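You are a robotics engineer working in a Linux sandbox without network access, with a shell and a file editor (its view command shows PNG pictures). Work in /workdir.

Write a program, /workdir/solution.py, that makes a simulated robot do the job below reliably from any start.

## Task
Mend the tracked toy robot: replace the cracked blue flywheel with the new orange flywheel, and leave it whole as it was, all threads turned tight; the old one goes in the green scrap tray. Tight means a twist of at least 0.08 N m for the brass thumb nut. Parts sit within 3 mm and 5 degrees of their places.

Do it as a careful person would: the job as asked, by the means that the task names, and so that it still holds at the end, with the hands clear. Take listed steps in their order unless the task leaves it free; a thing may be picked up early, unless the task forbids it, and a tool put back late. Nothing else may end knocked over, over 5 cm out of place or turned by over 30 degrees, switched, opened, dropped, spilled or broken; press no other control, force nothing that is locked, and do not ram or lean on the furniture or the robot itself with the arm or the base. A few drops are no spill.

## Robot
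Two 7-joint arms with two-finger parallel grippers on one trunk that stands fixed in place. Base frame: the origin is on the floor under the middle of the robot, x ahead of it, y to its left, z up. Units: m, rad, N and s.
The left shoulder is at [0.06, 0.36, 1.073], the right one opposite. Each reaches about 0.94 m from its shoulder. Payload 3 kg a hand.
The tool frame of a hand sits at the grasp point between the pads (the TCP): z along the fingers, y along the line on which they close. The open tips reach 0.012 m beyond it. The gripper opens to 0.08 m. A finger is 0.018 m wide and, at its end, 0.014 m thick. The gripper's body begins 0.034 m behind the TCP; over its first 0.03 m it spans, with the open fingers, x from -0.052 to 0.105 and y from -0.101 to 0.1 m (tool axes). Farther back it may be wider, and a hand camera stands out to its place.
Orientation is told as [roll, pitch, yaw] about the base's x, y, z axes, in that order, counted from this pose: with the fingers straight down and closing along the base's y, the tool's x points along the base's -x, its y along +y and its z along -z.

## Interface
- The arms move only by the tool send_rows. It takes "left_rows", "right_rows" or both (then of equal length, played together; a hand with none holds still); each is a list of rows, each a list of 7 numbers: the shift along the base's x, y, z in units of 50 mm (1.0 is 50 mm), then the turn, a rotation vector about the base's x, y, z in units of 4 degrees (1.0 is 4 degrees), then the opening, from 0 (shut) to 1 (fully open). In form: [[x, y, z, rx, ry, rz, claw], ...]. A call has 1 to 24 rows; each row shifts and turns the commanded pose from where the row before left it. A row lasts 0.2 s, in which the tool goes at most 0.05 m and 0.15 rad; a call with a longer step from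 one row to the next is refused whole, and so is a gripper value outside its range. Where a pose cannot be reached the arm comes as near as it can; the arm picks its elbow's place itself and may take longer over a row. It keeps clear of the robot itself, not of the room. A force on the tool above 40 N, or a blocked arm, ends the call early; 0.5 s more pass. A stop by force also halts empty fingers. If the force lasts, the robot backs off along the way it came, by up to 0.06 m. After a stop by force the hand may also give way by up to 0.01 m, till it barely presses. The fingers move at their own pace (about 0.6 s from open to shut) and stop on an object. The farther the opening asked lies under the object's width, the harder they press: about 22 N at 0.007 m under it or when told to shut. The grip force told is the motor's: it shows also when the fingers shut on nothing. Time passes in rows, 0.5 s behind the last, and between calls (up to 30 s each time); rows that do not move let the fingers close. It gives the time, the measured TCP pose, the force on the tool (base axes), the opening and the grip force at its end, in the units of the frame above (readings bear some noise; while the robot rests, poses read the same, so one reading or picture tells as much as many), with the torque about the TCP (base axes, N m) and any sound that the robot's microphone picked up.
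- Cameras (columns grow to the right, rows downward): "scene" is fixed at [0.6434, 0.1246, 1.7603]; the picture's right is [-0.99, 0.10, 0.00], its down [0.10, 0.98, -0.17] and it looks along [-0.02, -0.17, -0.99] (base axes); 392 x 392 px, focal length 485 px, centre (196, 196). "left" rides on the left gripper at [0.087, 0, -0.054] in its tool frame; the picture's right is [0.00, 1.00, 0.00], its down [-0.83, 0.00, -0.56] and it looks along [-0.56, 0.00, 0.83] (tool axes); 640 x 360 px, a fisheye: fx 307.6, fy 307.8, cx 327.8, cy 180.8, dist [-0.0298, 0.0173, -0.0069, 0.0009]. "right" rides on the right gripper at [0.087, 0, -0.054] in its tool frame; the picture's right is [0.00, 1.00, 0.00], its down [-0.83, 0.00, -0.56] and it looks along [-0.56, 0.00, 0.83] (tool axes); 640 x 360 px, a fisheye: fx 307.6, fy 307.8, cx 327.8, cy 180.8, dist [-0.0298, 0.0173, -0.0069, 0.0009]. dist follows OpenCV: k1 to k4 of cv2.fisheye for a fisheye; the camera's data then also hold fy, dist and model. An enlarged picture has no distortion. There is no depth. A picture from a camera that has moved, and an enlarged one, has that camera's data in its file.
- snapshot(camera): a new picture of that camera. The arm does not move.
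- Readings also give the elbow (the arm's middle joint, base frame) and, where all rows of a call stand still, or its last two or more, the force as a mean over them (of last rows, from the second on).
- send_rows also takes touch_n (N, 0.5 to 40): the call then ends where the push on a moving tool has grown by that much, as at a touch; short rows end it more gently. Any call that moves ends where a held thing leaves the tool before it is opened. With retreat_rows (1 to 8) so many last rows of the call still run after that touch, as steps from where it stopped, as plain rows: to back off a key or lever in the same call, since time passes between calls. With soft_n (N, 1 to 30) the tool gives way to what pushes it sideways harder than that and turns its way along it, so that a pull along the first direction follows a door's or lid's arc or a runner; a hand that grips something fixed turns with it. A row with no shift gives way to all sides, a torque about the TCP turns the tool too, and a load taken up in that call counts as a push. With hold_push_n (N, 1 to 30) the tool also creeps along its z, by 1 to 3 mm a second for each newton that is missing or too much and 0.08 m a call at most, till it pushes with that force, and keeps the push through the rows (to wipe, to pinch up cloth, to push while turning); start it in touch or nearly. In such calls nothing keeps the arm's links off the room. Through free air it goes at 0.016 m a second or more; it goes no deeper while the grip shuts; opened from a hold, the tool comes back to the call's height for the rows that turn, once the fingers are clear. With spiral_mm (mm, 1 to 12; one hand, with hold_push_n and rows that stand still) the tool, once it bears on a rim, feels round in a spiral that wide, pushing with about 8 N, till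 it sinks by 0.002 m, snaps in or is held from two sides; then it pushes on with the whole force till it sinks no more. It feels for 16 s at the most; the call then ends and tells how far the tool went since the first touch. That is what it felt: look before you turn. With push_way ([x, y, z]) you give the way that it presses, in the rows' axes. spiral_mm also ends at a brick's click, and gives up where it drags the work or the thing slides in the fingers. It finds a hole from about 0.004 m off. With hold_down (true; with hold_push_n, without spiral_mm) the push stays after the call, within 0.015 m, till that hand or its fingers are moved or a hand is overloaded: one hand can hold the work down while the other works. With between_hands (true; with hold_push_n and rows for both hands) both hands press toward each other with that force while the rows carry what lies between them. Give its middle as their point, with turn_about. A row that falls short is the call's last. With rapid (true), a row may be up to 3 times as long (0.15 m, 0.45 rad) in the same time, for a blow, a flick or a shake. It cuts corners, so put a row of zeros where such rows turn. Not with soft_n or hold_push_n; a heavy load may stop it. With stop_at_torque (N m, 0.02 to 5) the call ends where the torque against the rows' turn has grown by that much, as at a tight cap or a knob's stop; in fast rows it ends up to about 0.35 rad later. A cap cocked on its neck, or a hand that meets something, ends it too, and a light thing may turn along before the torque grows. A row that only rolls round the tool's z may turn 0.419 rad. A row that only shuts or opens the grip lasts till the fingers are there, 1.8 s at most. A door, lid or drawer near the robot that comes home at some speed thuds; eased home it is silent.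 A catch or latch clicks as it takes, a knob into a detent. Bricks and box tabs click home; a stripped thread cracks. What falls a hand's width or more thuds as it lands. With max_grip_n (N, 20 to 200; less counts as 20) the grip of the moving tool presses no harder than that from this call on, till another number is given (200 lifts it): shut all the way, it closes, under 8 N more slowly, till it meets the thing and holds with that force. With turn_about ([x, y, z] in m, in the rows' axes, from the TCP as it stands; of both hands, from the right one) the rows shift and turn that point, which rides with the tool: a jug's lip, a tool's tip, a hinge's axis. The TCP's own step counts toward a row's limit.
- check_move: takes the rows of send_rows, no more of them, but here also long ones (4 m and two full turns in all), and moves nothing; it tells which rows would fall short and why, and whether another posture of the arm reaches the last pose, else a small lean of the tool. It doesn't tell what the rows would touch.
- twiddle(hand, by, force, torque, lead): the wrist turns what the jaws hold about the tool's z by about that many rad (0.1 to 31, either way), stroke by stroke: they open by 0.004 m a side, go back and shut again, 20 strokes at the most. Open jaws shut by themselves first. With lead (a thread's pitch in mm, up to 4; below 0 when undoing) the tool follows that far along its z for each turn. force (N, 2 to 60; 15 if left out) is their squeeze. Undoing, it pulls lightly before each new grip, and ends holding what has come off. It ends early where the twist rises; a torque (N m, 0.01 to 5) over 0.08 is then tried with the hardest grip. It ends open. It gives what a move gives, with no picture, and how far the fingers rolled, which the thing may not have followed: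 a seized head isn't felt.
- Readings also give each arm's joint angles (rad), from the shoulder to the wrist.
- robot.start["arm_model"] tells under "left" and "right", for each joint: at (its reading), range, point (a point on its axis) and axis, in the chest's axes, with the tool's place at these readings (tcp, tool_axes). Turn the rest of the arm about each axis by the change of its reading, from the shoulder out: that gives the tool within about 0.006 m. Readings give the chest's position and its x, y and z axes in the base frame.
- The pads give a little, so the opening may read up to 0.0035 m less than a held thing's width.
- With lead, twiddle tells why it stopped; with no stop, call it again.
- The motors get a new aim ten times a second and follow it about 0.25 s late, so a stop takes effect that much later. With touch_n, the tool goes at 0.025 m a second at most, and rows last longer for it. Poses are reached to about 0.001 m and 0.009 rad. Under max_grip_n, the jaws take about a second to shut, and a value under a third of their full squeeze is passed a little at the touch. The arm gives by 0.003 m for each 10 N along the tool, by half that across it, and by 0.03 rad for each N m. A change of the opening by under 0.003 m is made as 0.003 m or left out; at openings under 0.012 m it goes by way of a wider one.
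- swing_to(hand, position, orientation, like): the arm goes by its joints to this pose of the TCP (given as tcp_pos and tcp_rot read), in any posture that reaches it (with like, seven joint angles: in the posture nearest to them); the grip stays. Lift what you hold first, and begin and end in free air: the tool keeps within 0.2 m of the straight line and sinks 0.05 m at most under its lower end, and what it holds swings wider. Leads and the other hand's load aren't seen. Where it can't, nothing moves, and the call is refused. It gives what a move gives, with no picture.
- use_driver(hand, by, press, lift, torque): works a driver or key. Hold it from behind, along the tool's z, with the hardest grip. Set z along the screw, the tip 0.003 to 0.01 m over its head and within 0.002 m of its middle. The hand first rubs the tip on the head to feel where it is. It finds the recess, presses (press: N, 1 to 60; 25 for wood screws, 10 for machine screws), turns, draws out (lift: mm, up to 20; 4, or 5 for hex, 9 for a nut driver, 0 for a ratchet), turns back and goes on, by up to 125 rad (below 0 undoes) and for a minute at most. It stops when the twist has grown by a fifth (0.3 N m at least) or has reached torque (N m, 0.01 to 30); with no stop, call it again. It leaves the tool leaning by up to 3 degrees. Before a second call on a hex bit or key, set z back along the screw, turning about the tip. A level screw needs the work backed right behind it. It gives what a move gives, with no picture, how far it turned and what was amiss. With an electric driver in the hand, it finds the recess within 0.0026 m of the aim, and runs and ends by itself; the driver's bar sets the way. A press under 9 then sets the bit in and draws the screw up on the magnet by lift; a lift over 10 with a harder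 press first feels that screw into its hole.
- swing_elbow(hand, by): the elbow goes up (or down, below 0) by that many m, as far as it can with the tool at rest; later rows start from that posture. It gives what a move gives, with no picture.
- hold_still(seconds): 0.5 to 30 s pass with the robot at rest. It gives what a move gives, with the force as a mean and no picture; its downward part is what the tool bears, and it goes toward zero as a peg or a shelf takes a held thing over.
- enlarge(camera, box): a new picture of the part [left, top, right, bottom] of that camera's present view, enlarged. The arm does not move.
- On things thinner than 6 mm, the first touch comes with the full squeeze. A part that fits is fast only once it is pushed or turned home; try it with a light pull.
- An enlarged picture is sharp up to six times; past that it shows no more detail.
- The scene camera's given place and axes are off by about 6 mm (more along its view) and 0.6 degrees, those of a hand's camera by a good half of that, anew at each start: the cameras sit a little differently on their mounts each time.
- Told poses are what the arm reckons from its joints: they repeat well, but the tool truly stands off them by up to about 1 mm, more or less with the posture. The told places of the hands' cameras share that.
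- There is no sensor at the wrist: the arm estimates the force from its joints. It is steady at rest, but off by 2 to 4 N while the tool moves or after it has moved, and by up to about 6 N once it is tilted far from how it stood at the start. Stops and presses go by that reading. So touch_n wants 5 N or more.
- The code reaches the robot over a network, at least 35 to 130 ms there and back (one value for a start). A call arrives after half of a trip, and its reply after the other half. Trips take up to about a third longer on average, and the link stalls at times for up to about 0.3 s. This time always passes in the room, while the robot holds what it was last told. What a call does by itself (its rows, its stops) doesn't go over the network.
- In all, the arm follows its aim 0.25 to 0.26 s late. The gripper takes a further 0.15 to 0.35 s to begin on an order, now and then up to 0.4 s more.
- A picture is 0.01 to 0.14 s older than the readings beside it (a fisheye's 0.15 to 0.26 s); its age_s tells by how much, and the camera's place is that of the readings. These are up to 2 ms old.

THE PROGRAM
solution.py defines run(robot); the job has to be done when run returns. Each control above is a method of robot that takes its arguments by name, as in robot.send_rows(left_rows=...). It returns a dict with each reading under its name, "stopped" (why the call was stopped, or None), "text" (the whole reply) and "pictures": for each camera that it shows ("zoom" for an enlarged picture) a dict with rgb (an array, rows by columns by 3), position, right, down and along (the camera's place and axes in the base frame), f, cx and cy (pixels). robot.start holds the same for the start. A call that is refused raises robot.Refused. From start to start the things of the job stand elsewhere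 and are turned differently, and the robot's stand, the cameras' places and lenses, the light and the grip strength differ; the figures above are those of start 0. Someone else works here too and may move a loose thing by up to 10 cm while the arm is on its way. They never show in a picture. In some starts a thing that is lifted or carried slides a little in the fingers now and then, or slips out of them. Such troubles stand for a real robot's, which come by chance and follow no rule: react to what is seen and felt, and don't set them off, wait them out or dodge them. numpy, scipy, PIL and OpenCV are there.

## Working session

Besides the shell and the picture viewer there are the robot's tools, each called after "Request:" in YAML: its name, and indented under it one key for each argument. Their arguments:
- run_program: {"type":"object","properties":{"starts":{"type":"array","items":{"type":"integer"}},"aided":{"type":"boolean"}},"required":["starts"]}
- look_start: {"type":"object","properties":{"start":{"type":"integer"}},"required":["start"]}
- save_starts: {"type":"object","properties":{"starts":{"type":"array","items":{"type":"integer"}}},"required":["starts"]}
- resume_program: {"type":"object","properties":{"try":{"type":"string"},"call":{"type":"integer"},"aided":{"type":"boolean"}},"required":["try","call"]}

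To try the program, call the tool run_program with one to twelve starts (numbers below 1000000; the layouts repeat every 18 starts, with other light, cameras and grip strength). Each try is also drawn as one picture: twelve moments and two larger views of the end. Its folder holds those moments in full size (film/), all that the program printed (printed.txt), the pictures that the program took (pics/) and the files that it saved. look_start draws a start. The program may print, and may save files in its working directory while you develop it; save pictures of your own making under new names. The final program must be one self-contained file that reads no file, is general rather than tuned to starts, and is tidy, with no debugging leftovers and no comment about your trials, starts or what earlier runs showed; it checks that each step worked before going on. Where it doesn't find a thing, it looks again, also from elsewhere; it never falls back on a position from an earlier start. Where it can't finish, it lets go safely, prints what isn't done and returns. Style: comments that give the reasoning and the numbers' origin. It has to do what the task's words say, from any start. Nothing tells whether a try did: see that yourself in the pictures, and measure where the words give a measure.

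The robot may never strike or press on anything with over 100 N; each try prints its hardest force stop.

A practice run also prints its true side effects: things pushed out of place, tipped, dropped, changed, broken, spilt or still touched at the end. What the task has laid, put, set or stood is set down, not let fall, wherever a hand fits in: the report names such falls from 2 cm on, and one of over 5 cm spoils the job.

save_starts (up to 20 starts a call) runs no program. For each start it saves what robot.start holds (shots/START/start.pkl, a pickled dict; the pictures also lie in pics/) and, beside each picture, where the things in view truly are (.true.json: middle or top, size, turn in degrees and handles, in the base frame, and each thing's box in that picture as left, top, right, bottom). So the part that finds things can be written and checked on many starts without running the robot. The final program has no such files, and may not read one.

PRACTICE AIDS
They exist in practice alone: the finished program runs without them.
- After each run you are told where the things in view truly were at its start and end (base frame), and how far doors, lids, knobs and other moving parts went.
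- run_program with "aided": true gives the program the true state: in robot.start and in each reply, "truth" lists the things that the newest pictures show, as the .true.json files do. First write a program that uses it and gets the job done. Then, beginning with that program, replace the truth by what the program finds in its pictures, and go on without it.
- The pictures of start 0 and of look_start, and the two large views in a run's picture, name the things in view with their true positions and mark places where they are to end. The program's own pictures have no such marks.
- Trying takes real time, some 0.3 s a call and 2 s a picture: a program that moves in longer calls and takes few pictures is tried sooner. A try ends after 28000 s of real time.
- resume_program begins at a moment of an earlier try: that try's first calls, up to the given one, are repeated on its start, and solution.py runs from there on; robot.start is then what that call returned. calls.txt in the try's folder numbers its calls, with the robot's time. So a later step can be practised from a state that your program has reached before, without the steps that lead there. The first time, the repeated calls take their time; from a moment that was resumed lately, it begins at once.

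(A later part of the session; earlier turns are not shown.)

```bash
cd /workdir; cat src/f_steps.py
```

```text
# ---------------------------------------------------------------------------------------------
# Taking and placing the parts

NUT_GAP = 36 * MM       # the opening at which the hand turns freely round the nut

Place = namedtuple("Place", "top cost yaw", defaults=(0, None))     # yaw: of a wheel's lugs, if it matters
Grip = namedtuple("Grip", "hand held yaw width")


class Handler(Bench):
    """Picks parts up, lays them down and puts them on the stud."""

    def __init__(self, robot):
        super().__init__(robot)
        self.refused = []       # places where a part found no footing
        self.missed = []        # the grips that have been tried in vain since the last good one

    def rating(self, hand, kind, held, top, yaws, gap):
        if apart(top, self.where["toy"].at) > ON_AXIS:
            return rate(hand, held, top, yaws, gap, self.terrain(kind))
        # Upright fingers are clear of the toy all round the stud, so the hand must not lean there.
        if held.axes[2, 2] > -np.cos(0.15):
            return np.full(len(yaws), -np.inf)
        return rate(hand, held, top, yaws, gap, self.terrain(kind, "toy", *self.stack()))

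    def grips(self, kind, part):
        """Each way to take a part in this pose, with a score for each yaw of the hand, counted from the part's."""
        yaws = part.yaw + STEPS
        closing = abs(heading(yaws + TURN / 4) @ part.axes)     # the line on which the pads close, in the part's axes
        widths = {2 * RADIUS[kind]: 0}
        if kind in WHEELS:
            # On the rim, a pad is clear of the lugs from 40 degrees off. The lugs' ends will do, too.
            off_lugs = np.degrees(np.arctan2(closing[:, 1], closing[:, 0]))
            widths = {48 * MM: np.interp(off_lugs, [40, 60], [-0.4, 0], left=-np.inf),
                      58 * MM: np.where(off_lugs < (20 if part.tumbled else 2.5), -0.8, -np.inf)}
        # The pads have to meet a tumbled part's rim squarely, and the hand should be able to lean it level.
        slant = np.arctan2(heading(yaws) @ part.upper_side, part.upper_side[2]) * part.tumbled
        for hand, pitch, width in product(self.hands, LEANS, widths):
            held = grip_on(HEIGHT[kind] - 2.5 * MM, pitch)
            scores = self.rating(hand, kind, held, grip_point(kind, part), yaws, width + 14 * MM)
            scores += widths[width] - 2 * abs(pitch) - 0.5 * (not hand.calibrated)
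            scores -= 4 * abs(pitch - slant - np.clip(pitch - slant, LEANS[0], LEANS[-1]))
            scores -= np.interp(closing[:, 2], [0.05, 0.2], [0, 1], right=np.inf)
            scores -= 0.3 * sum(abs(yaws - grip.yaw) < 0.4 for grip in self.missed if grip.hand is hand)
            if scores.max() > -np.inf:
                yield Grip(hand, held, part.yaw, width), scores

    def placings(self, kind, grip, part_yaw, place):
        """Scores for going from each yaw of the hand (rows) to each yaw at the place (columns), and those yaws."""
        yaws = grip.yaw + STEPS + (0 if place.yaw is None else wrap(place.yaw - part_yaw, TURN / 2))
        turns = STEPS - STEPS[:, None]
        scores = self.rating(grip.hand, kind, grip.held, place.top, yaws, grip.width + 8 * MM) - 0.05 * abs(turns)
        if place.yaw is not None:
            scores[abs(wrap(turns, TURN / 2)) > 0.01] = -np.inf
        return scores - place.cost, yaws

    def choose_grip(self, kind, places):
        """The best grip that suits both the part's present place and one of these, or None."""
        best, choice = -np.inf, None
        for grip, taking in self.grips(kind, self.where[kind]):
            for place in places:
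                scores = taking + self.placings(kind, grip, grip.yaw, place)[0].max(1)
                if scores.max() > best:
                    best, choice = scores.max(), grip._replace(yaw=grip.yaw + STEPS[scores.argmax()])
        return choice

    def choose_place(self, hand, places):
        """The best of these places for the part as it is held now, and the hand's yaw there, or None."""
        grip, best, choice = Grip(hand, hand.held, hand.aim[5], hand.width), -np.inf, None
        for place in places:
            scores, yaws = self.placings(hand.load, grip, hand.pose.carry(hand.held).yaw, place)
            scores = scores[len(STEPS) // 2]
            if scores.max() > best:
                best, choice = scores.max(), (place, yaws[scores.argmax()])
        return choice

    def spots(self, kind):
        """Free places on the table from which the hand that works on the stud can take the part again.
        The table's edge is not known, so they keep to where things stood, or a little beyond if need be."""
        low, high = self.area
        tops = box(np.arange(low[0] - 0.035, high[0] + 0.06, 0.015), np.arange(low[1] - 0.035, high[1] + 0.1, 0.015),
                   [self.table + HEIGHT[kind]])
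        terrain, now = self.terrain(kind), self.where[kind].at if kind in self.where else self.carrier().pose.at
        free = [terrain.top(tops, SPAN[kind] + margin * MM) <= self.table + MM for margin in (8, 14, 20, 32, 45)]
        usable = (free[0] & (apart(tops, self.where["tray"].at) > 0.07)
                  & (self.worker.spare_reach(tops, FINGERS_DOWN) > 10 * MM))
        for place in self.refused:
            usable &= apart(tops, place) > 0.03
        cost = (3 * apart(tops, self.where["toy"].at) + 3 * apart(tops, now) - 0.5 * np.sum(free, 0)
                + 10 * apart(tops, np.clip(tops[:, :2], low, high)) + (tops[:, :2] < low - 0.025).any(1))
        order = np.flatnonzero(usable)[cost[usable].argsort()]
        # The best few, a spread of the others, and some at which the other hand can leave the part, too.
        shared = order[np.min([hand.spare_reach(tops[order], FINGERS_DOWN) for hand in self.hands], 0) > 6 * MM]
        return [Place(tops[i], cost[i]) for i in sorted({*order[:8], *order[8::10][:12], *shared[::2][:6]})]

    def close_on(self, kind, grip):
        """Come down round a part and shut the fingers on it. It is measured from above and again
        between the fingers, since it may be moved at any time."""
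        hand, planned = grip.hand, self.where[kind]
        at, angles = levelling(grip.held, grip_point(kind, planned), grip.yaw)
        self.travel(hand, at + HOVER * UP, angles, gap=grip.width + 14 * MM)
        seen = self.inspect(hand, kind)
        turned = wrap(seen.yaw - planned.yaw, TURN / 2) if kind in WHEELS else 0
        if apart(seen.at, planned.at) > 5 * MM or abs(seen.at - planned.at)[2] > 3 * MM \
                or max(abs(turned), planned.relative(seen).tilt) > 0.15:
            raise Retry(f"the {NAME[kind]} lies otherwise than was planned for")
        at, angles = levelling(grip.held, grip_point(kind, seen), grip.yaw + turned)
        if hand.move(at + HOVER / 2 * UP, angles, step=10 * MM, touch_n=TOUCH):
            hand.move(at, step=4 * MM, touch_n=TOUCH)
        if hand.pose.at[2] - at[2] > 2 * MM:
            raise Retry(f"the fingers met something on their way down to the {NAME[kind]}")
        if apart(self.inspect(hand, kind).at, seen.at) > 3 * MM:
            raise Retry(f"the {NAME[kind]} was moved")
        hand.move(gap=0)
        if not hand.grips(grip.width):
            hand.move(gap=grip.width + 14 * MM)
            raise Lost(f"the fingers did not shut on the {NAME[kind]}")

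    def take(self, kind, places):
        """The hand that holds the part, in a grip that suits one of the places; None if there is no such grip."""
        if self.carrier():
            return self.carrier()
        if kind in self.fallen:
            self.look_closely(kind)
        grip = self.choose_grip(kind, places)
        while grip and not grip.hand.calibrated:
            self.calibrate(grip.hand, kind)
            grip = self.choose_grip(kind, places)
        if grip is None:
            return None
        self.missed.append(grip)
        self.close_on(kind, grip)
        self.missed.clear()
        hand, from_stud = grip.hand, self.on_stud(kind)
        held = hand.pose.relative(self.where[kind])
        if from_stud and kind == "nut":
            self.try_lifting_nut(hand)
        way_up = self.where["toy"].at[2] + HEIGHT[kind] - self.where[kind].at[2] if from_stud else 0
        hand.hold(kind, held, grip.width)
        del self.where[kind]
        if not hand.rise(way_up + 8 * MM, step=4 * MM):
            raise Retry(f"the {NAME[kind]} could not be lifted")
        self.inspect_load(hand)
        return hand

    def try_lifting_nut(self, hand):
        """If the thread still holds, the toy comes up with the nut: lift only 4 mm and look."""
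        wheel = self.stack()[-1]
        before = self.where[wheel]
        hand.rise(4 * MM, step=2 * MM)
        after = self.see(hand, wheel, before, 5 * MM, 6 * MM, by_colour=False) if wheel != "nut" else before
        if after is None or after.at[2] - before.at[2] > 2 * MM:
            hand.rise(-4 * MM, step=2 * MM)
            hand.move(gap=NUT_GAP)
            raise Retry("the nut is not free of the thread yet")

    def inspect_load(self, hand):
        """Measure how the part sits in the fingers: it may have slid. Returns its pose in the room."""
        kind, guess = hand.load, hand.pose.carry(hand.held)
        view = hand.close(guess.at, SPAN[kind] + 10 * MM)
        for swing in (0, 0.3, -0.3):    # it can only swing about the line on which the fingers close
            swung = Pose(guess.at, rotation(swing * hand.pose.axes[:, 1]) @ guess.axes)
            pose = self.measure(view, kind, swung, 8 * MM, 8 * MM, lean=0.15)
            if pose and hand.grips(hand.width):
                hand.held = hand.pose.relative(pose)
                return pose
        hand.move()     # for a fresh reading of the opening
        raise Retry(f"the {NAME[kind]} is not seen between the fingers")

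    def lower_onto(self, hand, top):
        """Lower the load until it bears on something. True if that is at the height expected."""
        level = levelling(hand.held, top, hand.aim[5])[0][2]
        if hand.aim[2] < level + 5 * MM or hand.rise(level + 4 * MM - hand.aim[2], step=4 * MM, touch_n=TOUCH):
            hand.rise(level - 8 * MM - hand.aim[2], step=1.5 * MM, touch_n=TOUCH)
        if not hand.grips(hand.width):
            raise Lost(f"the {NAME[hand.load]} slipped out of the fingers")
        return abs(hand.pose.at[2] - level) < 4 * MM

    def release(self, hand):
        self.where[hand.load] = hand.pose.carry(hand.held)
        hand.load = None
        hand.move(gap=hand.width + 8 * MM)
        hand.rise(HOVER, step=12 * MM)

    def lay(self, hand, places, in_tray=False):
        # A part that the hand cannot bring level touches down early, with its edge or a fingertip.
        kind, (at, angles) = hand.load, levelling(hand.held, np.zeros(3), 0)
        corners = Pose(at, tool_axes(angles)).points(np.vstack([*solids(kind, hand.held), hand.outline(hand.width)]))
        early = (0.5 * MM - corners[:, 2].min() - HEIGHT[kind]) * UP
        choice = self.choose_place(hand, [place._replace(top=place.top + early) for place in places])
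        if choice is None:
            raise Retry(f"there is no room to lay the {NAME[kind]} down")
        top, yaw = choice[0].top, choice[1]
        self.travel(hand, *levelling(hand.held, top + (TRAY_RIM + 8 * MM if in_tray else 12 * MM) * UP, yaw))
        if in_tray:
            tray = self.inspect(hand, "tray")
            if apart(tray.at, top) > 4 * MM:
                raise Retry("the tray stands otherwise than was planned for")
        now = self.inspect_load(hand)
        hand.move(*levelling(hand.held, np.array([*top[:2], now.at[2]]), yaw))
        if not self.lower_onto(hand, top):
            self.refused.append(top)
            hand.rise(20 * MM)
            raise Lost(f"the {NAME[kind]} found no footing where it was to be laid")
        self.release(hand)
        self.inspect(hand, kind)

    def turn_over(self, giver):
        """Pass an upside-down nut to the other hand, which then holds it the right way up. The two face
        each other with their fingers crosswise, high enough for their bodies to clear what is on the table."""
        taker = next(hand for hand in self.hands if hand is not giver)
        middle = np.array([min(np.mean(self.area, 0)[0], 0.65), 0, self.table + 0.24])
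        giving, taking = ([-hand.side * TURN / 4, hand.side * TURN / 8, 0] for hand in (giver, taker))
        x, _, z = giver.held.axes[:, 2]
        giving = tool_axes(giving) @ rotation([0, -np.arctan(x / z), 0])    # less the lean that it took the nut with
        self.travel(giver, middle + [0, 0.04 * giver.side, 0], [0, 0, 0])
        arrived = giver.move(middle, Rotation.from_matrix(giving @ FINGERS_DOWN).as_euler("xyz"), step=15 * MM)
        grip, along = grip_on(HEIGHT["nut"] - 4 * MM), tool_axes(taking)[:, 2]
        if arrived and taker.move(middle - 0.1 * along, taking, gap=NUT_GAP + 6 * MM):
            with suppress(Retry):
                nut = self.inspect_load(giver)
                at = nut.at - tool_axes(taking) @ grip.at
                if taker.move(at - 25 * MM * along) and taker.move(at, step=5 * MM):
                    taker.move(gap=0)
        if taker.grips(giver.width):
            taker.hold("nut", taker.pose.relative(nut), giver.width)
            giver.load = None
        full, empty = (taker, giver) if taker.load else (giver, taker)
        empty.move(gap=NUT_GAP + 6 * MM)
        empty.move(empty.aim[:3] - 0.08 * empty.pose.axes[:, 2], step=15 * MM)
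        self.park(empty)
        full.move(angles=[0, 0, 0])
        if not full.calibrated:     # then the other camera has told better where the nut is
            held, seen = full.held, self.inspect_load(full)
            full.shift(full.pose.carry(held).at - seen.at)
            full.held = held

    def drags(self, kind):
        """The shifts by which a part can slide without meeting anything, each with its merit."""
        part, terrain = self.where[kind], self.terrain(kind)
        middle, foot = part.points(-HEIGHT[kind] / 2 * UP), lowest(kind, part)
        for way in heading(np.arange(16) * TURN / 16):
            # Drawn toward its high side, a tilted nut rocks back onto its collar.
            rights = kind == "nut" and part.tilt < 1 and way @ part.axes[:, 2] < -0.5
            for shift in (way * length for length in (18 * MM, 30 * MM, 45 * MM)):
                free = [terrain.top(middle + shift, RADIUS[kind] + margin * MM) < foot + 8 * MM
                        for margin in (-3, 5, 13, 21, 29)]
                if not free[0]:
                    break
                after = upright(part.at + shift) if rights else part.shifted(shift)
                yield shift, 3 * any(self.grips(kind, after)) + 0.3 * sum(free) + rights

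    def touches(self, top, terrain):
        """Each way to rest the shut fingertips on a point, with a score for each yaw. Their edge
        is enough where their middle cannot get, and a leaning hand has only its lowest edge."""
< truncated lines 258-351 >
...MM)
            if self.inspect_load(hand).at[2] < tip[2] + HEIGHT[kind] - 2.5 * MM:
                self.lower_onto(hand, self.seat(kind) + THREAD * (kind == "nut") * UP)
                self.release(hand)
                self.inspect(hand, kind)
                return
            hand.rise(12 * MM, step=4 * MM)
        self.set_aside(kind)
        raise Retry(f"the {NAME[kind]} would not go on the stud")


# ---------------------------------------------------------------------------------------------
# The job

TOOTH = TURN / 24       # of the nut's knurl
FIRM_PUSH = 15          # N; under it the toy stands a twist of over 0.15 N m before it slides round


class Job(Handler):
    def __init__(self, robot):
        super().__init__(robot)
        self.tight_height = None    # of the nut over the wheel, as it was found
        self.press = 8 * MM         # how much lower the hand has to aim for the firm push
        self.scrapped = self.tight = self.checked = False

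    def over_nut(self):
        """Bring the hand over the nut. Returns the range of yaws in which it is free to turn there."""
        hand, top = self.worker, self.seat("nut")
        low, high = hand.yaw_range(top)
        yaws = np.arange(low + 0.2, high - 0.2, 0.05)
        at, angles = levelling(grip_on(HEIGHT["nut"]), top, yaws)
        room = self.terrain("toy", *self.stack()).room(hand.outline(NUT_GAP), at, tool_axes(angles))
        room *= hand.spare_reach(at, tool_axes(angles)) > 2 * MM
        for least, width in ((3, 1.2), (2, 1), (1, 3 * TOOTH)):
            runs, count = label(room >= least)
            arc = max((yaws[runs == k + 1] for k in range(count)), key=len, default=yaws[:1])
            if arc[-1] - arc[0] >= width:
                self.travel(hand, self.where["nut"].at + HOVER * UP, [0, 0, arc.mean()], gap=NUT_GAP)
                return arc[0], arc[-1]
        self.extend_map(hand, "nut")
        raise Retry("the hand has no room to turn the nut")

    def nut_rise(self):
        """How far the nut stands above its tight place, to about 0.15 mm, from one picture of it and the wheel."""
        view = self.worker.close(self.where["nut"].at - 8 * MM * UP, 40 * MM)
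        stack = self.stack()
        nut = self.measure(view, "nut", self.where["nut"], 12 * MM, 8 * MM)
        if nut:
            self.note("nut", nut)
        wheel = nut and self.measure(view, stack[-1], self.where[stack[-1]], 5 * MM, 5 * MM)
        if not wheel or stack != self.stack():
            raise Lost("the nut is not on the wheel as it was")
        self.where[stack[-1]] = wheel
        if self.tight_height is None:
            self.tight_height = nut.at[2] - wheel.at[2]
        return nut.at[2] - wheel.at[2] - self.tight_height

    def inspect_toy(self):
        """Measure the nut, the wheel and the toy's heading. Returns the nut's rise."""
        rise = self.nut_rise()
        if not self.inspect_heading(self.worker):
            self.worker.rise(HOVER, step=15 * MM)
            if not self.inspect_heading(self.worker):
                raise Lost("the toy's heading cannot be made out")
        return rise

    def stroke(self, start, turn, press):
        """Grip the nut with the hand at the yaw `start` and turn it (above 0 undoes it). The toy stands
        loose, so the hand also pushes it on the table, by aiming `press` lower. Returns that push."""
        hand, nut = self.worker, self.where["nut"]
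        at = nut.at + (TIP - HEIGHT["nut"] + 3.5 * MM) * UP     # the fingertips stay 3.5 mm over the wheel
        back = hand.changed(at, [0, 0, start])
        if not hand.follow([hand.changed(at), back, [*back[:6], 0]], 8 * MM) or not hand.grips(2 * RADIUS["nut"]):
            hand.move(gap=NUT_GAP)
            raise Lost("the fingers did not shut on the nut")
        pressed = at - press * UP
        turned = hand.follow([hand.changed(pressed), hand.changed(pressed, [0, 0, start + turn])])
        push = hand.read("force")[2]
        # Ease off before opening, or the fingertips would spring onto the wheel.
        eased = [*hand.aim[:2], hand.pose.at[2]]
        hand.follow([hand.changed(eased), hand.changed(eased, gap=NUT_GAP)])
        if not turned:
            raise Lost("the hand was stopped while it turned the nut")
        seat = self.seat("nut")[2]
        height = np.clip(nut.at[2] + LEAD * turn / TURN, seat, seat + THREAD)
        self.where["nut"] = upright([*nut.at[:2], height], nut.yaw)
        return push

    def spin(self, arc, turns):
        """Run the loose nut along its thread, in strokes as long as there is room for."""
        count = int(np.ceil(abs(turns) * TURN / (arc[1] - arc[0])))
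        turn = turns * TURN / count
        for _ in range(count):
            self.stroke(np.mean(arc) - turn / 2, turn, self.press / 2)

    def firm_strokes(self, arc, way):
        """Work the nut at the stiff end of its thread (`way` 1 undoes it), in strokes so short that the toy
        cannot swing far. The arm's torque reading is too rough for a twist of 0.08 N m, so the camera judges:
        a nut that follows a stroke of 1.5 teeth ends half a tooth off. Yields, for each stroke,
        whether the nut moved on the stud, and how far it dragged the toy along."""
        for count in range(26):
            toy, nut = self.where["toy"].yaw, self.where["nut"].yaw
            # Each grip begins two whole teeth back from where the last one ended, so it sits square at once.
            push = self.stroke(np.mean(arc) - way * (count % 4) * TOOTH / 2, way * 1.5 * TOOTH, self.press)
            # The arm is twice as soft when stretched out as it is near the trunk.
            self.press = np.clip(self.press * np.clip(FIRM_PUSH / max(push, 1), 0.85, 1.15), 6 * MM, 11.5 * MM)
            self.inspect_toy()
            dragged = wrap(self.where["toy"].yaw - toy)
            yield abs(wrap(self.where["nut"].yaw - nut - dragged, TOOTH)) > TOOTH / 5, way * dragged

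    def loosen(self, arc):
        """The thread is stiff over its last 35 degrees: three strokes in a row get the nut past that."""
        free = swing = 0
        for moved, dragged in self.firm_strokes(arc, 1):
            free, swing = (free + 1 if moved and dragged < 0.05 else 0), swing + dragged
            if free == 3:
                return
            if swing > 1:
                break
        raise Retry("the nut does not come loose")

    def remove_nut(self):
        arc = self.over_nut()
        rise = self.inspect_toy()
        if rise < 0.5 * MM:
            self.loosen(arc)
        elif rise > THREAD - LEAD:
            # A nut that has fallen back on the stud jams on the end of the thread until it is run on a little.
            self.spin(arc, -1)
            rise = self.nut_rise()
        while rise < THREAD - 2 * LEAD:
            before = rise
            self.spin(arc, 2.25)
            rise = self.nut_rise()
            if rise - before < LEAD:
                raise Retry("the nut does not come up")
        # Half a turn more than the rest of the thread allows for the error of the measured rise.
        self.spin(arc, max(THREAD - rise, 0) / LEAD + 0.5)
        self.worker.rise(HOVER, step=15 * MM)
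        self.set_aside("nut")

    def scrap_old(self):
        place = [Place(self.where["tray"].at + (TRAY_FLOOR + HEIGHT["old"]) * UP)]
        hand = self.take("old", place)
        if hand and self.choose_place(hand, place):
            self.lay(hand, place, in_tray=True)
        elif not self.in_tray("old"):
            self.set_aside("old")
        self.scrapped = self.in_tray("old")

    def tighten(self):
        """Spin the nut down until it is nearly home, since the toy would swing round with a long
        stroke that went too far. Then go on firmly until the nut turns no more: until it drags the
        toy along, or slips in the pads at their full squeeze. Either takes over 0.12 N m."""
        arc = self.over_nut()
        rise = self.nut_rise()
        while rise > 0.7 * MM:
            before, turns = rise, min(2.25, (rise - 0.45 * MM) / LEAD)
            self.spin(arc, -turns)
            rise = self.nut_rise()
            if turns > 1 and before - rise < turns * LEAD / 3:
                self.worker.rise(HOVER, step=15 * MM)
                self.set_aside("nut")
                raise Retry("the thread did not take")
        self.inspect_toy()
        strokes = []
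        for stroke in self.firm_strokes(arc, -1):
            strokes.append(stroke)
            moved, dragged = np.transpose(strokes)
            if len(strokes) >= 2 and dragged[-3:].sum() > 0.12 or len(strokes) >= 4 and not moved[-4:].any():
                self.check_tight()
                return
        raise Retry("the nut does not get tight")

    def check_tight(self):
        self.worker.move(self.where["nut"].at + HOVER * UP, step=15 * MM)
        self.tight, self.checked = self.inspect_toy() < 0.5 * MM, False

    def toy_error(self):
        return wrap(self.toy_yaw - self.where["toy"].yaw)

    def straighten_toy(self):
        """Turn the toy back by its tight nut. With no push on it, it slides at a fifth of the nut's twist."""
        arc = self.over_nut()
        self.inspect_toy()
        longest = arc[1] - arc[0] - TOOTH
        turn = np.clip(self.toy_error(), -longest, longest)
        start = np.mean(arc) - turn / 2
        self.stroke(start + wrap(self.where["nut"].yaw - start, TOOTH), turn, -1 * MM)
        self.where["toy"] = upright(self.where["toy"].at, self.where["toy"].yaw + turn)
        self.check_tight()

    def lug_error(self):
        return wrap(self.where["toy"].yaw + self.lugs - self.where["new"].yaw, TURN / 2)

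    def align_wheel(self):
        """The wheel spins freely on its hub: rest the fingertips on it, with about 5 N, and turn its
        lugs to where the old wheel's stood."""
        hand, arc = self.worker, self.over_nut()
        self.inspect_toy()
        turn = np.clip(self.lug_error(), arc[0] - arc[1], arc[1] - arc[0])
        touching, start = self.where["new"].at + TIP * UP, np.mean(arc) - turn / 2
        hand.move(touching + 20 * MM * UP, [0, 0, start])
        if hand.move(touching - 3 * MM * UP, step=4 * MM):
            hand.move(angles=[0, 0, start + turn])
        self.check_tight()

    def last_look(self):
        """With the hands clear, see that everything is still where it belongs."""
        self.look_again()
        self.checked = self.stack() == ["nut", "new"] and self.in_tray("old")

    def next_step(self):
        """What has to be done next, as (its name, the step), judged by where the things are now."""
        if not (self.worker and self.worker.calibrated):
            return "find the things", self.survey
        if self.unsure:
            return "find the things again", self.look_again
        for kind in ("nut", "new"):
            if kind in self.where and (self.where[kind].tumbled or self.in_tray(kind)):
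                return f"lay the {NAME[kind]} ready again", partial(self.set_aside, kind)
        if not self.on_stud("new"):
            if self.on_stud("nut"):
                return "take off the nut", self.remove_nut
            if not self.on_table("nut"):
                return "lay the nut aside", partial(self.set_aside, "nut")
        if not (self.scrapped and self.in_tray("old")):
            return "lay the old wheel in the tray", self.scrap_old
        if not self.on_stud("new"):
            return "put on the new wheel", partial(self.mount, "new", self.lugs)
        if not self.on_stud("nut"):
            self.tight = False
            return "put the nut back on", partial(self.mount, "nut")
        if not self.tight:
            return "tighten the nut", self.tighten
        # Half of what the task allows: 30 degrees for a thing, 5 for a part.
        if abs(self.toy_error()) > np.radians(15):
            return "turn the toy back", self.straighten_toy
        if abs(self.lug_error()) > np.radians(2.5):
            return "set the wheel's lugs straight", self.align_wheel
        return (None, None) if self.checked else ("check the finished toy", self.last_look)

    def back_off(self):
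        """After a step has failed: open fingers that have lost their load, and lift empty ones clear."""
        for hand in self.hands:
            if hand.load and not hand.grips(hand.width):
                print(f"The {NAME[hand.load]} has slipped out of the fingers.")
                self.fallen.add(hand.load)
                self.release(hand)
                self.robot.hold_still(seconds=1)    # let the part come to rest
                self.unsure = True
            elif not hand.load and hand.aim[2] < self.table + 0.11:
                hand.rise(HOVER, step=12 * MM)

    def look_again(self):
        """A loaded hand is in the way of a full search, so at the second doubt it lays its load down."""
        hand = self.carrier()
        if hand:
            hand.doubts += 1
            if hand.doubts == 2:
                self.set_aside(hand.load)
        toy = self.where["toy"]
        self.find_all()
        # The work hardly shifts the toy. If someone else has moved it, that is not to be undone.
        if apart(self.where["toy"].at, toy.at) > 20 * MM:
            self.toy_yaw += self.where["toy"].yaw - toy.yaw

    def mend(self):
        """Take one step after another. Returns the name of the step that had to be given up, or None."""
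        tries = Counter()
        while True:
            name, step = self.next_step()
            if step is None:
                return None
            tries[name] += 1
            if tries[name] > 8:
                return name
            try:
                self.unsure = False
                step()
            except (Retry, self.robot.Refused) as reason:
                print(f"Trying to {name}: {reason}.")
                self.unsure = isinstance(reason, Lost)
                self.back_off()

    def let_go(self):
        """Set down whatever is still held, at worst right where it is, and take the hands away."""
        if self.carrier():
            with suppress(Retry, self.robot.Refused):
                self.set_aside(self.carrier().load)
        for hand in self.hands:
            with suppress(Retry, self.robot.Refused):
                if hand.load:
                    hand.move([*hand.aim[:2], self.table + TIP], step=3 * MM, touch_n=TOUCH)
                    self.release(hand)
                self.park(hand)

    def undone(self):
        done = {"the old wheel laid in the tray": self.scrapped, "the new wheel put on": self.on_stud("new"),
                "the nut tightened on it": self.tight, "the finished toy checked": self.checked}
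        return [goal for goal in done if not done[goal]]


def run(robot):
    job = Job(robot)
    failed_step = job.mend()
    job.let_go()
    if failed_step:
        print(f"Could not {failed_step}. Not done: {', '.join(job.undone())}.")
    else:
        print("The toy robot is mended.")
```

```bash
cd /workdir; cat src/d_map.py src/e_job.py
```

```text
# ---------------------------------------------------------------------------------------------
# What is in the way

def solids(kind, pose):
    """The corners of convex bodies that enclose a thing."""
    def drum(radius, low, high):
        return np.vstack([ring(radius, z, 16)[:, :3] for z in (low, high)])

    if kind == "toy":
        # The tracks, the deck, the rear bricks, the sloping nose in two steps, the hub and the stud.
        bodies = [box((-54, 38), (-35, -24), (-67, -43)), box((-54, 38), (24, 35), (-67, -43)),
                  box((-48, 38), (-24, 24), (-67, -38)), box((-48, -32), (-24, 24), (-38, -28)),
                  box((38, 50), (-24, 24), (-67, -43)), box((50, 63), (-24, 24), (-67, -53)),
                  drum(12, -38, -29), drum(8, -29, -21), drum(3, -21, 0)]
    elif kind == "tray":
        bodies = [box((-50, 50), (46, 50), (0, 26)) @ rotation(k * TURN / 4 * UP) for k in range(4)]
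    elif kind == "nut":
        bodies = [drum(12, -8.4, 0), drum(6.5, -14, -8.4)]
    else:
        bodies = [drum(24, -10, 0), box((-29, 29), (-5, 5), (-10, 0))]
    return [pose.points(MM * body) for body in bodies]


def lowest(kind, pose):
    return np.vstack(solids(kind, pose))[:, 2].min()


def grip_point(kind, pose):
    """Where the top of a level part would be that is gripped at the same place as this one: the pads
    reach 5 mm below the middle of a tumbled part's rim, but stay 2.5 mm above what it lies on."""
    if not pose.tumbled:
        return pose.at
    middle = pose.points(-RIM[kind] / 2 * UP)
    tips = max(middle[2] - 5 * MM, lowest(kind, pose) + 2.5 * MM)
    return np.array([*middle[:2], tips + HEIGHT[kind] - 2.5 * MM])


def disc(radius):
    return cv2.getStructuringElement(cv2.MORPH_ELLIPSE, (2 * radius + 1, 2 * radius + 1))


class Clutter:
    """The space over the table that no picture has shown to be empty: other people's things, and
    what lies hidden behind them. A line of sight that ends on bare table is empty all the way."""

    CELL, LAYER = 4 * MM, 8 * MM

    def __init__(self, middle):
        self.solid = np.ones((24, 200, 200), bool)      # layer, y, x: 0.2 m high and 0.8 m wide
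        self.corner = middle[:2] - 100 * self.CELL

    def carve(self, view, where, table):
        # The table's colour is taken from all round the toy. Shadow and glare change its
        # brightness and wash it out a little; the floor beyond its edge is much the same colour.
        tints = cv2.GaussianBlur(view.tints(), (0, 0), 1)
        pixels = view.project(np.vstack([ring(radius, 0, 60)[:, :3] for radius in (0.08, 0.1, 0.12)])
                              + [*where["toy"].at[:2], table])
        pixels = pixels[view.shows(pixels)]
        if len(pixels) < 30:
            return
        redness, warmth, light = np.moveaxis(tints - np.median(view.sample(tints, pixels), axis=0), 2, 0)
        bare = (abs(redness) < 0.17) & (warmth > -0.17) & (warmth < 0.22) & (light > -1) & (light < 0.5)
        # The things of the job are accounted for by their own shapes, wherever they are by then.
        known = View(view.picture, view.fix)
        for kind, pose in where.items():
            corners = np.vstack(solids(kind, pose))
            known.block(corners + 7 * MM * unit(corners - corners.mean(0)))
        # Bare table counts only a little way in from its border, so that thin things are kept.
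        bare = (bare | (known.blocked > 0)) & (view.rgb.max(2) > 0)
        bare = cv2.erode(bare.astype(np.uint8), disc(2 if view.dist is None else 3))
        bare[cv2.dilate(view.blocked, disc(12)) > 0] = 0
        layer, row, column = self.solid.nonzero()
        pixels = view.project(np.stack([self.corner[0] + (column + 0.5) * self.CELL,
                                        self.corner[1] + (row + 0.5) * self.CELL,
                                        table + (layer + 1) * self.LAYER], -1))
        self.solid[layer, row, column] = ~(view.shows(pixels) & (view.sample(bare, pixels) > 0))

    def height_map(self):
        """Nothing floats: a cell counts only if it overhangs the layer below by 45 degrees at the
        most, and any lower layer by 40 mm."""
        below = self.solid[0].astype(np.uint8)
        heights, carried = 1.5 * self.LAYER * below.astype(np.float32), np.ones_like(below)
        for layer in range(1, len(self.solid)):
            carried &= cv2.dilate(below, disc(10))
            below = self.solid[layer] & carried & cv2.dilate(below, disc(2))
            heights[below > 0] = (layer + 1.5) * self.LAYER
        return heights


class Terrain:
    """The height of everything on the table, cell by cell."""

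    CELL = 2 * MM
    MARGINS = np.array([3, 6, 10, 16, 24]) * MM

    def __init__(self, clutter, where, table):
        self.corner, self.table, self.grown = clutter.corner, table, {}
        self.heights = np.kron(clutter.height_map(), np.ones((round(clutter.CELL / self.CELL),) * 2, np.float32))
        for kind, pose in where.items():
            for corners in solids(kind, pose):
                body = np.zeros_like(self.heights)
                outline = cv2.convexHull(((corners[:, :2] - self.corner) / self.CELL).astype(np.int32))
                cv2.fillConvexPoly(body, outline, float(corners[:, 2].max() - table))
                self.heights = np.maximum(self.heights, body)

    def top(self, points, margin):
        """The height that clears everything within `margin` of each point. Heights are known better
        than outlines, so 0.6 of the margin is kept above things, and none above the bare table."""
        if margin not in self.grown:
            grown = cv2.dilate(self.heights, disc(int(np.ceil(margin / self.CELL))))
            self.grown[margin] = self.table + grown + 0.6 * margin * (grown > 0)
        index = np.clip((points[..., :2] - self.corner) / self.CELL, 0, len(self.heights) - 1).astype(int)
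        return self.grown[margin][index[..., 1], index[..., 0]]

    def shortfall(self, outline, at, axes, margin):
        """For each pose, how far the outline has to rise to be clear."""
        points = at[..., None, :] + outline @ np.swapaxes(axes, -1, -2)
        return (self.top(points, margin) - points[..., 2]).max(-1)

    def room(self, outline, at, axes):
        """For each pose, how many of the margins it keeps; 0 if it may collide."""
        return sum(self.shortfall(outline, at, axes, margin) <= 0 for margin in self.MARGINS)


@lru_cache(maxsize=4)
def terrain_of(clutter, cells_left, things, table):
    return Terrain(clutter, dict(things), table)


STEPS = np.radians(np.arange(-450, 451, 5))     # the yaws that are tried, from wherever they are counted


def rate(hand, held, top, yaws, gap, terrain):
    """How good each yaw of the hand is for taking or leaving a part there; -inf where it is unfit."""
    at, angles = levelling(held, top, yaws)
    axes = tool_axes(angles)
    low, high = hand.yaw_range(top)
    spare = np.minimum(hand.spare_reach(at, axes), hand.spare_reach(at + 0.06 * UP, axes))
    usable = (spare > 4 * MM) & (yaws >= low) & (yaws <= high)
    room = np.zeros(len(yaws))
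    room[usable] = terrain.room(hand.outline(gap), at[usable], axes[usable])
    score = np.log(np.maximum(room, 1)) + 10 * np.minimum(spare, 0.04) - 0.02 * abs(yaws - (low + high) / 2)
    return np.where(room > 0, score, -np.inf)


# ---------------------------------------------------------------------------------------------
# Finding and following the things

WHEELS = ("old", "new")
FOUND = 0.5         # a right fit is borne out along 0.6 or more of its edges, a wrong one along under 0.4
HOVER = 45 * MM     # from this far above its grip the hand's camera has a part in plain view
ON_AXIS = 5 * MM    # only a part with the stud in its bore can rest this near to the stud's axis


def correct_camera(sightings, level):
    """The camera's correction and the part's place that make all sightings of a level part agree,
    and the worst misfit in units of the expected error. `level` is the part's height, if known."""
    def misfits(unknown):
        shift, turn, place = unknown[:3], rotation(unknown[3:6]), unknown[6:]
        rows = []
        for view, pose in sightings:
            told = View(view.picture, np.zeros(6))
            point, axis = view.axes @ (pose.at - view.eye), view.axes @ pose.axes[:, 2]
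            far = np.linalg.norm(point)
            rows += [(told.eye + (shift + turn @ point) @ told.axes - place) / (0.005 * far),
                     (turn @ axis @ told.axes)[:2] / (0.03 * far)]
        # A hand's camera sits about 4 mm and 0.006 rad off its told place.
        rows += [shift / (4 * MM), unknown[3:6] / 0.006, [0 if level is None else (place[2] - level) / (0.2 * MM)]]
        return np.concatenate(rows)

    result = least_squares(misfits, np.r_[np.zeros(6), sightings[-1][1].at], x_scale=MM)
    return result.x[:6], result.x[6:], abs(result.fun[:-7]).max()


class Bench:
    """Knows where the things are, and moves the hands among them."""

    def __init__(self, robot):
        self.robot = robot
        self.scene = Camera(robot, "scene")
        self.hands = [Hand(robot, "left"), Hand(robot, "right")]
        self.table = 0.8        # a table's usual height: only the middle of the first search
        self.where = {}         # the pose of each thing that is not in a hand
        self.fallen = set()     # the parts that may no longer lie level
        self.unsure = False     # whether they have to be looked for again
        self.clutter = None
        self.worker = None      # the hand that reaches the stud best
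        self.rounds = 0         # of looking at a part from all sides
        self.area = None        # the corners of the part of the table on which the things stood
        self.toy_yaw = None     # as the toy was found
        self.lugs = None        # the old wheel's yaw on the toy

    def seat(self, kind):
        return self.where["toy"].at + (NUT_TOP if kind == "nut" else WHEEL_TOP) * UP

    def on_stud(self, kind):
        """A nut counts as on once the stud is in its bore, whether or not the thread has taken."""
        if kind not in self.where or "toy" not in self.where or self.where[kind].tilt > 0.3:
            return False
        off = self.where[kind].at - self.seat(kind)
        return np.linalg.norm(off[:2]) < ON_AXIS and -5 * MM < off[2] < 2.5 * MM + THREAD * (kind == "nut")

    def stack(self):
        return [kind for kind in RADIUS if self.on_stud(kind)]

    def on_table(self, kind):
        return kind in self.where and self.where[kind].at[2] < self.table + HEIGHT[kind] + 8 * MM \
            and not self.in_tray(kind)

    def over_tray(self, point):
        return abs(self.where["tray"].relative(Pose(point)).at[:2]).max() < 42 * MM

    def over_toy(self, point):
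        x, y, _ = self.where["toy"].relative(Pose(point)).at / MM
        return -54 < x < 63 and abs(y) < 35

    def in_tray(self, kind):
        return kind in self.where and self.over_tray(self.where[kind].at) \
            and self.where[kind].at[2] < self.table + TRAY_RIM

    def carrier(self):
        return next((hand for hand in self.hands if hand.load), None)

    def observer(self, kind):
        return min(self.hands, key=lambda hand: (not hand.calibrated, apart(hand.shoulder, self.where[kind].at)))

    def terrain(self, *omit):
        things = tuple((kind, pose) for kind, pose in self.where.items() if kind not in omit)
        return terrain_of(self.clutter, np.count_nonzero(self.clutter.solid), things, self.table)

    def clear_heights(self, hand, aims):
        """For each aim, the lowest height at which the hand and its load pass 16 mm from everything."""
        if self.clutter is None:
            return aims[:, 2]
        outline = hand.outline(aims[-1, 6])
        if hand.load:
            outline = np.vstack([outline, *solids(hand.load, hand.held), hand.held.points(-HEIGHT[hand.load] * UP)])
        return aims[:, 2] + self.terrain().shortfall(outline, aims[:, :3], tool_axes(aims[:, 3:6]), 16 * MM)

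    def travel(self, hand, at, angles, gap=None, viewpoint=False):
        """Go to a pose in a straight line, rising only as far as the things on the way demand, so
        that a load is never higher than it has to be. A mere viewpoint need not be met exactly."""
        for other in self.hands:
            if other is not hand:
                self.park(other)
        goal, step = hand.changed(at, angles, gap), (15 if hand.load else 40) * MM
        legs = int(max(np.linalg.norm(goal[:3] - hand.aim[:3]) / step, abs(goal - hand.aim)[3:6].sum() / 0.135)) + 1
        line = np.linspace(hand.changed(gap=gap), goal, 5 * legs + 1)
        needed = maximum_filter1d(self.clear_heights(hand, line), 11)[::5]
        path = line[::5]
        path[:, 2] = np.maximum(path[:, 2], needed)
        # No dipping between two high stretches.
        path[:, 2] = np.minimum(np.maximum.accumulate(path[:, 2]), np.maximum.accumulate(path[::-1, 2])[::-1])
        if viewpoint:
            goal[2] = max(goal[2], self.clear_heights(hand, goal[None])[0])
        path = np.vstack([path, goal, goal])
        for aim in path:
            aim[:3] = hand.within_reach(aim[:3], aim[3:6])
        if not hand.follow(path, step) and (hand.reply["stopped"] or not viewpoint):
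            raise Retry(f"the {hand.name} hand was stopped on its way")
        # After an early stop the robot's aim and the one kept here can differ by a little.
        hand.aim[:3] += 0.4 * (hand.pose.at - hand.aim[:3])

    def park(self, hand):
        if not hand.load and not hand.parked:
            above = hand.within_reach(np.array([*hand.aim[:2], max(hand.aim[2], self.table + 0.2)]), hand.aim[3:6])
            if not hand.follow([hand.changed(above), hand.changed(hand.home, [0, 0, 0])]):
                raise Retry(f"the {hand.name} hand was stopped on its way back")
            hand.parked = True

    def model(self, kind):
        """The thing's model, less the edges that are hidden by what sits on the stud."""
        if kind == "toy":
            return MODEL[kind].covered([(0, 25, -21, -11), (24, 6, -21, -11), (-24, 6, -21, -11), (0, 12.5, -11, 9)])
        if kind in WHEELS and self.on_stud(kind):
            return WHEEL.covered([(0, 7, 0, 6), (0, 12.3, 5, 20)] if self.on_stud("nut") else [(0, 3, 0, 11)])
        return MODEL[kind]

    def measure(self, view, kind, guess, reach, depth, lean=0.05):
        """The thing's pose in this picture, or None if it is not near the guess."""
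        if view is None:
            return None
        if kind in RADIUS:
            pose = fit(view, self.model(kind), guess, reach, depth, lean=lean)
        else:
            pose = fit_flat(view.green() if kind == "tray" else view, self.model(kind), guess, reach, 0.6)
        return pose if pose.share > FOUND else None

    def see(self, camera, kind, guess, reach=12 * MM, depth=12 * MM, by_colour=True):
        """Take an enlarged picture and measure the thing in it."""
        view = camera.close(guess.at, SPAN[kind] + reach + 4 * MM)
        if view is None:
            return None
        if camera is self.carrier():
            view.block(np.vstack(solids(camera.load, camera.pose.carry(camera.held))))
        pose = self.measure(view, kind, guess, reach, depth)
        # A part that has fallen may lie any way up, and the nut's outline is much the same upside down.
        if kind in self.fallen and not (pose and pose.share > 0.88):
            middle = (pose or guess).points(-HEIGHT[kind] / 2 * UP)
            other = fit_tumbled(view, kind, middle, reach, min(depth, 40 * MM))
            # From as far off as the scene camera, a slight tilt is hard to tell from none.
            margin = 0.15 if camera is self.scene and other.tilt < 0.4 else 0.02
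            if other.share > (pose.share + margin if pose else FOUND + 0.05):
                pose = other
        return None if pose and by_colour and kind in RADIUS and not colour_fits(view, kind, pose) else pose

    def search(self, camera, wide, kind):
        """Look closely at the likeliest places in a wide picture."""
        if kind in RADIUS:
            # A part may lie on the table or on the toy; at first the table's height is open, too.
            level, lift, depth = 35 * MM, 0, (0.06 if self.clutter else 0.12)
        else:
            level, lift, depth = 27 * MM, (STUD_TIP if kind == "toy" else 0) - 27 * MM, 0
        for guess in candidates(wide, kind, self.table + level, 4):
            # In a wide picture the toy's two red ends are much alike.
            for turn in (0, TURN / 2) if kind == "toy" else (0,):
                pose = self.see(camera, kind, upright(guess.at + lift * UP, guess.yaw + turn), depth=depth)
                if pose:
                    return pose
        return None

    def lookouts(self, kind):
        """Bring the hands' cameras to one view after another: from two sides over the place where
        the thing was last, then over the table in front of each arm."""
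        places = [(hand, np.array([0.62, 0.15 * hand.side, 0])) for hand in self.hands]
        if kind in self.where:
            places.insert(0, (self.observer(kind), self.where[kind].at))
        for hand, place in places:
            for yaw in np.linspace(*hand.yaw_range(place), 7)[1::2]:
                at = np.array([*place[:2], self.table + 0.24]) - 0.05 * heading(yaw)
                self.travel(hand, at, [0, 0, yaw], viewpoint=True)
                yield hand

    def looks_for(self, kind, wide):
        """One look after another: where it was, all over the scene picture, on the stud, then with the hands."""
        if kind in self.where:
            yield self.see(self.scene, kind, self.where[kind])
        yield self.search(self.scene, wide, kind)
        if kind in RADIUS and "toy" in self.where:
            yield self.see(self.scene, kind, upright(self.seat(kind)))
        # A loaded hand looks only from where it is. What it does not find, its own arm may well hide.
        for hand in [self.carrier()] if self.carrier() else self.lookouts(kind):
            yield self.search(hand, hand.wide(), kind)
        if self.carrier():
            yield self.where[kind]

    def find(self, kind, wide):
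        pose = next(filter(None, self.looks_for(kind, wide)), None)
        for hand in self.hands:
            self.park(hand)
        if pose is None:
            self.fallen.update({kind} & RADIUS.keys())
            raise Lost(f"the {NAME[kind]} is nowhere to be seen")
        return pose

    def at_rest(self, kind, pose, view):
        """The scene camera tells distances only roughly: put a part at the height of what it lies on."""
        seat = self.seat(kind)[2]
        at = view.at_height(pose.at, np.clip(pose.at[2], seat, seat + THREAD * (kind == "nut")))
        if pose.tumbled or apart(at, self.where["toy"].at) > ON_AXIS or pose.at[2] < at[2] - 22 * MM:
            middle = pose.points(-HEIGHT[kind] / 2 * UP)
            floors = (TRACK_TOP, STUD_TIP) if self.over_toy(middle) else [TRAY_FLOOR * self.over_tray(middle)] * 2
            foot = lowest(kind, pose) - self.table
            at = view.at_height(pose.at, pose.at[2] - foot + np.clip(foot, *floors))
        # If it is much higher than that, it lies on something else.
        return Pose(at, pose.axes) if pose.at[2] < at[2] + 22 * MM else pose

    def find_all(self):
        for hand in self.hands:
            self.park(hand)
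        wide = self.scene.wide()
        for kind in ("toy", "tray", *RADIUS):
            if not any(hand.load == kind for hand in self.hands):
                pose = self.find(kind, wide)
                self.where[kind] = self.at_rest(kind, pose, wide) if kind in RADIUS else pose
        return wide

    def note(self, kind, pose):
        """Keep a part's new pose. If it is on the stud, the toy and the other parts there have moved with it."""
        if self.on_stud(kind):
            shift = (pose.at - self.where[kind].at) * [1, 1, 0]
            for other in ("toy", *self.stack()):
                self.where[other] = self.where[other].shifted(shift)
        self.where[kind] = pose.shifted(max(0, self.table - lowest(kind, pose)) * UP) if kind in RADIUS else pose

    def inspect(self, hand, kind):
        """Measure a thing from where the hand is now. Its place tells well enough which wheel it is."""
        pose = self.see(hand, kind, self.where[kind], depth=(25 if kind in self.fallen else 12) * MM, by_colour=False)
        if pose is None:
            raise Lost(f"the {NAME[kind]} is not where it was")
        self.note(kind, pose)
        if not pose.tumbled:
            self.fallen.discard(kind)
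        return pose

    def orbit(self, hand, kind, high):
        """Bring the hand's camera to four sides of a part, each round to others than the round before."""
        self.rounds += high
        yaws = np.linspace(*hand.yaw_range(self.where[kind].at) + [0.3, -0.3], 4) + (0, 0, 0.3, -0.3)[self.rounds % 4]
        for yaw in yaws if high else yaws[::-1]:
            at = self.where[kind].at + (0.22 * UP - 0.08 * heading(yaw) if high else 0.065 * UP)
            self.travel(hand, at, [0, 0, yaw], gap=0.08, viewpoint=True)
            yield self.where[kind]

    def look_closely(self, kind):
        """The scene camera tells a fallen part's height and tilt too roughly to plan a grip by."""
        hand = self.observer(kind)
        for _ in self.orbit(hand, kind, False):
            with suppress(Lost):
                self.inspect(hand, kind)
                break

    def circle(self, hand, kind, sightings, high, level):
        """Look at a part from four sides and correct the camera by it. From high up, also return
        wide pictures for the map."""
        pictures = []
        for part in self.orbit(hand, kind, high):
            if high:
                pictures.append(hand.wide())
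            doubt = 12 * MM if sightings else 25 * MM
            view = hand.close(part.at, SPAN[kind] + doubt)
            pose = self.measure(view, kind, part, doubt, doubt)
            if pose:
                sightings.append((view, pose))
                fix, place, misfit = correct_camera(sightings, level)
                if misfit > 6:
                    raise Lost(f"the {NAME[kind]} moved while it was being measured")
                hand.fix = fix
                self.note(kind, upright(place, pose.yaw))
        if len(sightings) < (2 if high else 5):
            raise Lost(f"the {NAME[kind]} could not be seen from enough sides")
        return [View(view.picture, hand.fix, view.blocked) for view in pictures]

    def calibrate(self, hand, kind):
        """Correct a hand's camera on a level part at rest, and fill in the map round that part."""
        if self.where[kind].tumbled:
            kind = min(RADIUS, key=lambda kind: (self.where[kind].tumbled, apart(hand.shoulder, self.where[kind].at)))
        if self.on_stud(kind):
            kind = self.stack()[-1]
        level = self.seat(kind)[2] if self.on_stud(kind) else self.table + HEIGHT[kind] if self.on_table(kind) else None
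        sightings = []
        for view in self.circle(hand, kind, sightings, True, level):
            self.clutter.carve(view, self.where, self.table)
        self.circle(hand, kind, sightings, False, level)
        hand.calibrated = True

    def extend_map(self, hand, kind):
        """Where there seems to be no room, more views may show that the map is only too cautious."""
        if not hand.calibrated:
            self.calibrate(hand, kind)
        for _ in self.orbit(hand, kind, True):
            self.clutter.carve(hand.wide(), self.where, self.table)

    def survey(self):
        """Find the things, map the table round the toy, and calibrate the hand that will work on it."""
        self.clutter, self.where, sightings = None, {}, []
        for hand in self.hands:
            self.park(hand)
        wheel = self.where["old"] = self.find("old", self.scene.wide())
        self.table = wheel.at[2] - WHEEL_TOP - STUD_TIP
        hand = self.worker = max(self.hands, key=lambda hand: hand.spare_reach(wheel.at, FINGERS_DOWN))
        pictures = self.circle(hand, "old", sightings, True, None)
        self.park(hand)
        wheel = self.where["old"]
        self.table = wheel.at[2] - WHEEL_TOP - STUD_TIP
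        seen = self.see(self.scene, "old", wheel, 25 * MM, 30 * MM)
        if seen:
            self.scene.shift(wheel.at - seen.at)
        self.where["nut"] = upright(wheel.at + HEIGHT["nut"] * UP)
        pictures.append(self.find_all())
        if self.stack() != ["nut", "old"]:
            raise Lost("the old wheel and the nut are not seen on the toy")
        # Looking straight down, the scene camera tells these angles best.
        self.toy_yaw = self.where["toy"].yaw
        self.lugs = self.where["old"].yaw - self.toy_yaw
        self.clutter = Clutter(wheel.at)
        for view in pictures:
            self.clutter.carve(view, self.where, self.table)
        places = [self.where[kind].at[:2] for kind in ("toy", "tray", "new")]
        self.area = np.min(places, 0), np.max(places, 0)
        self.circle(hand, "old", sightings, False, None)

        # Pictures leave the height open by a few mm, so feel for the top of the nut.
        nut, held = self.where["nut"].at * [1, 1, 0] + (self.where["old"].at[2] + HEIGHT["nut"]) * UP, grip_on(0)
        yaw = STEPS[rate(hand, held, nut, STEPS, 12 * MM, self.terrain("toy", *self.stack())).argmax()]
        self.travel(hand, nut + (TIP + 15 * MM) * UP, [0, 0, yaw], gap=12 * MM)
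        touched = not hand.rise(-30 * MM, step=1.5 * MM, touch_n=TOUCH)
        level = hand.pose.at[2] - TIP - HEIGHT["nut"]
        hand.rise(HOVER)
        hand.fix, place, misfit = correct_camera(sightings, level)
        if not touched or misfit > 6 or abs(hand.fix[:3]).max() > 15 * MM:
            raise Lost("the nut was not felt where it was seen")
        error = (level - WHEEL_TOP - STUD_TIP - self.table) * UP
        self.table += error[2]
        self.scene.shift(error)
        self.where = {kind: pose.shifted(error) for kind, pose in self.where.items()}
        self.where["toy"] = upright(place - WHEEL_TOP * UP, self.where["toy"].yaw)
        for kind in ("old", "nut"):
            self.where[kind] = upright(self.seat(kind), self.where[kind].yaw)
        hand.calibrated = True
```

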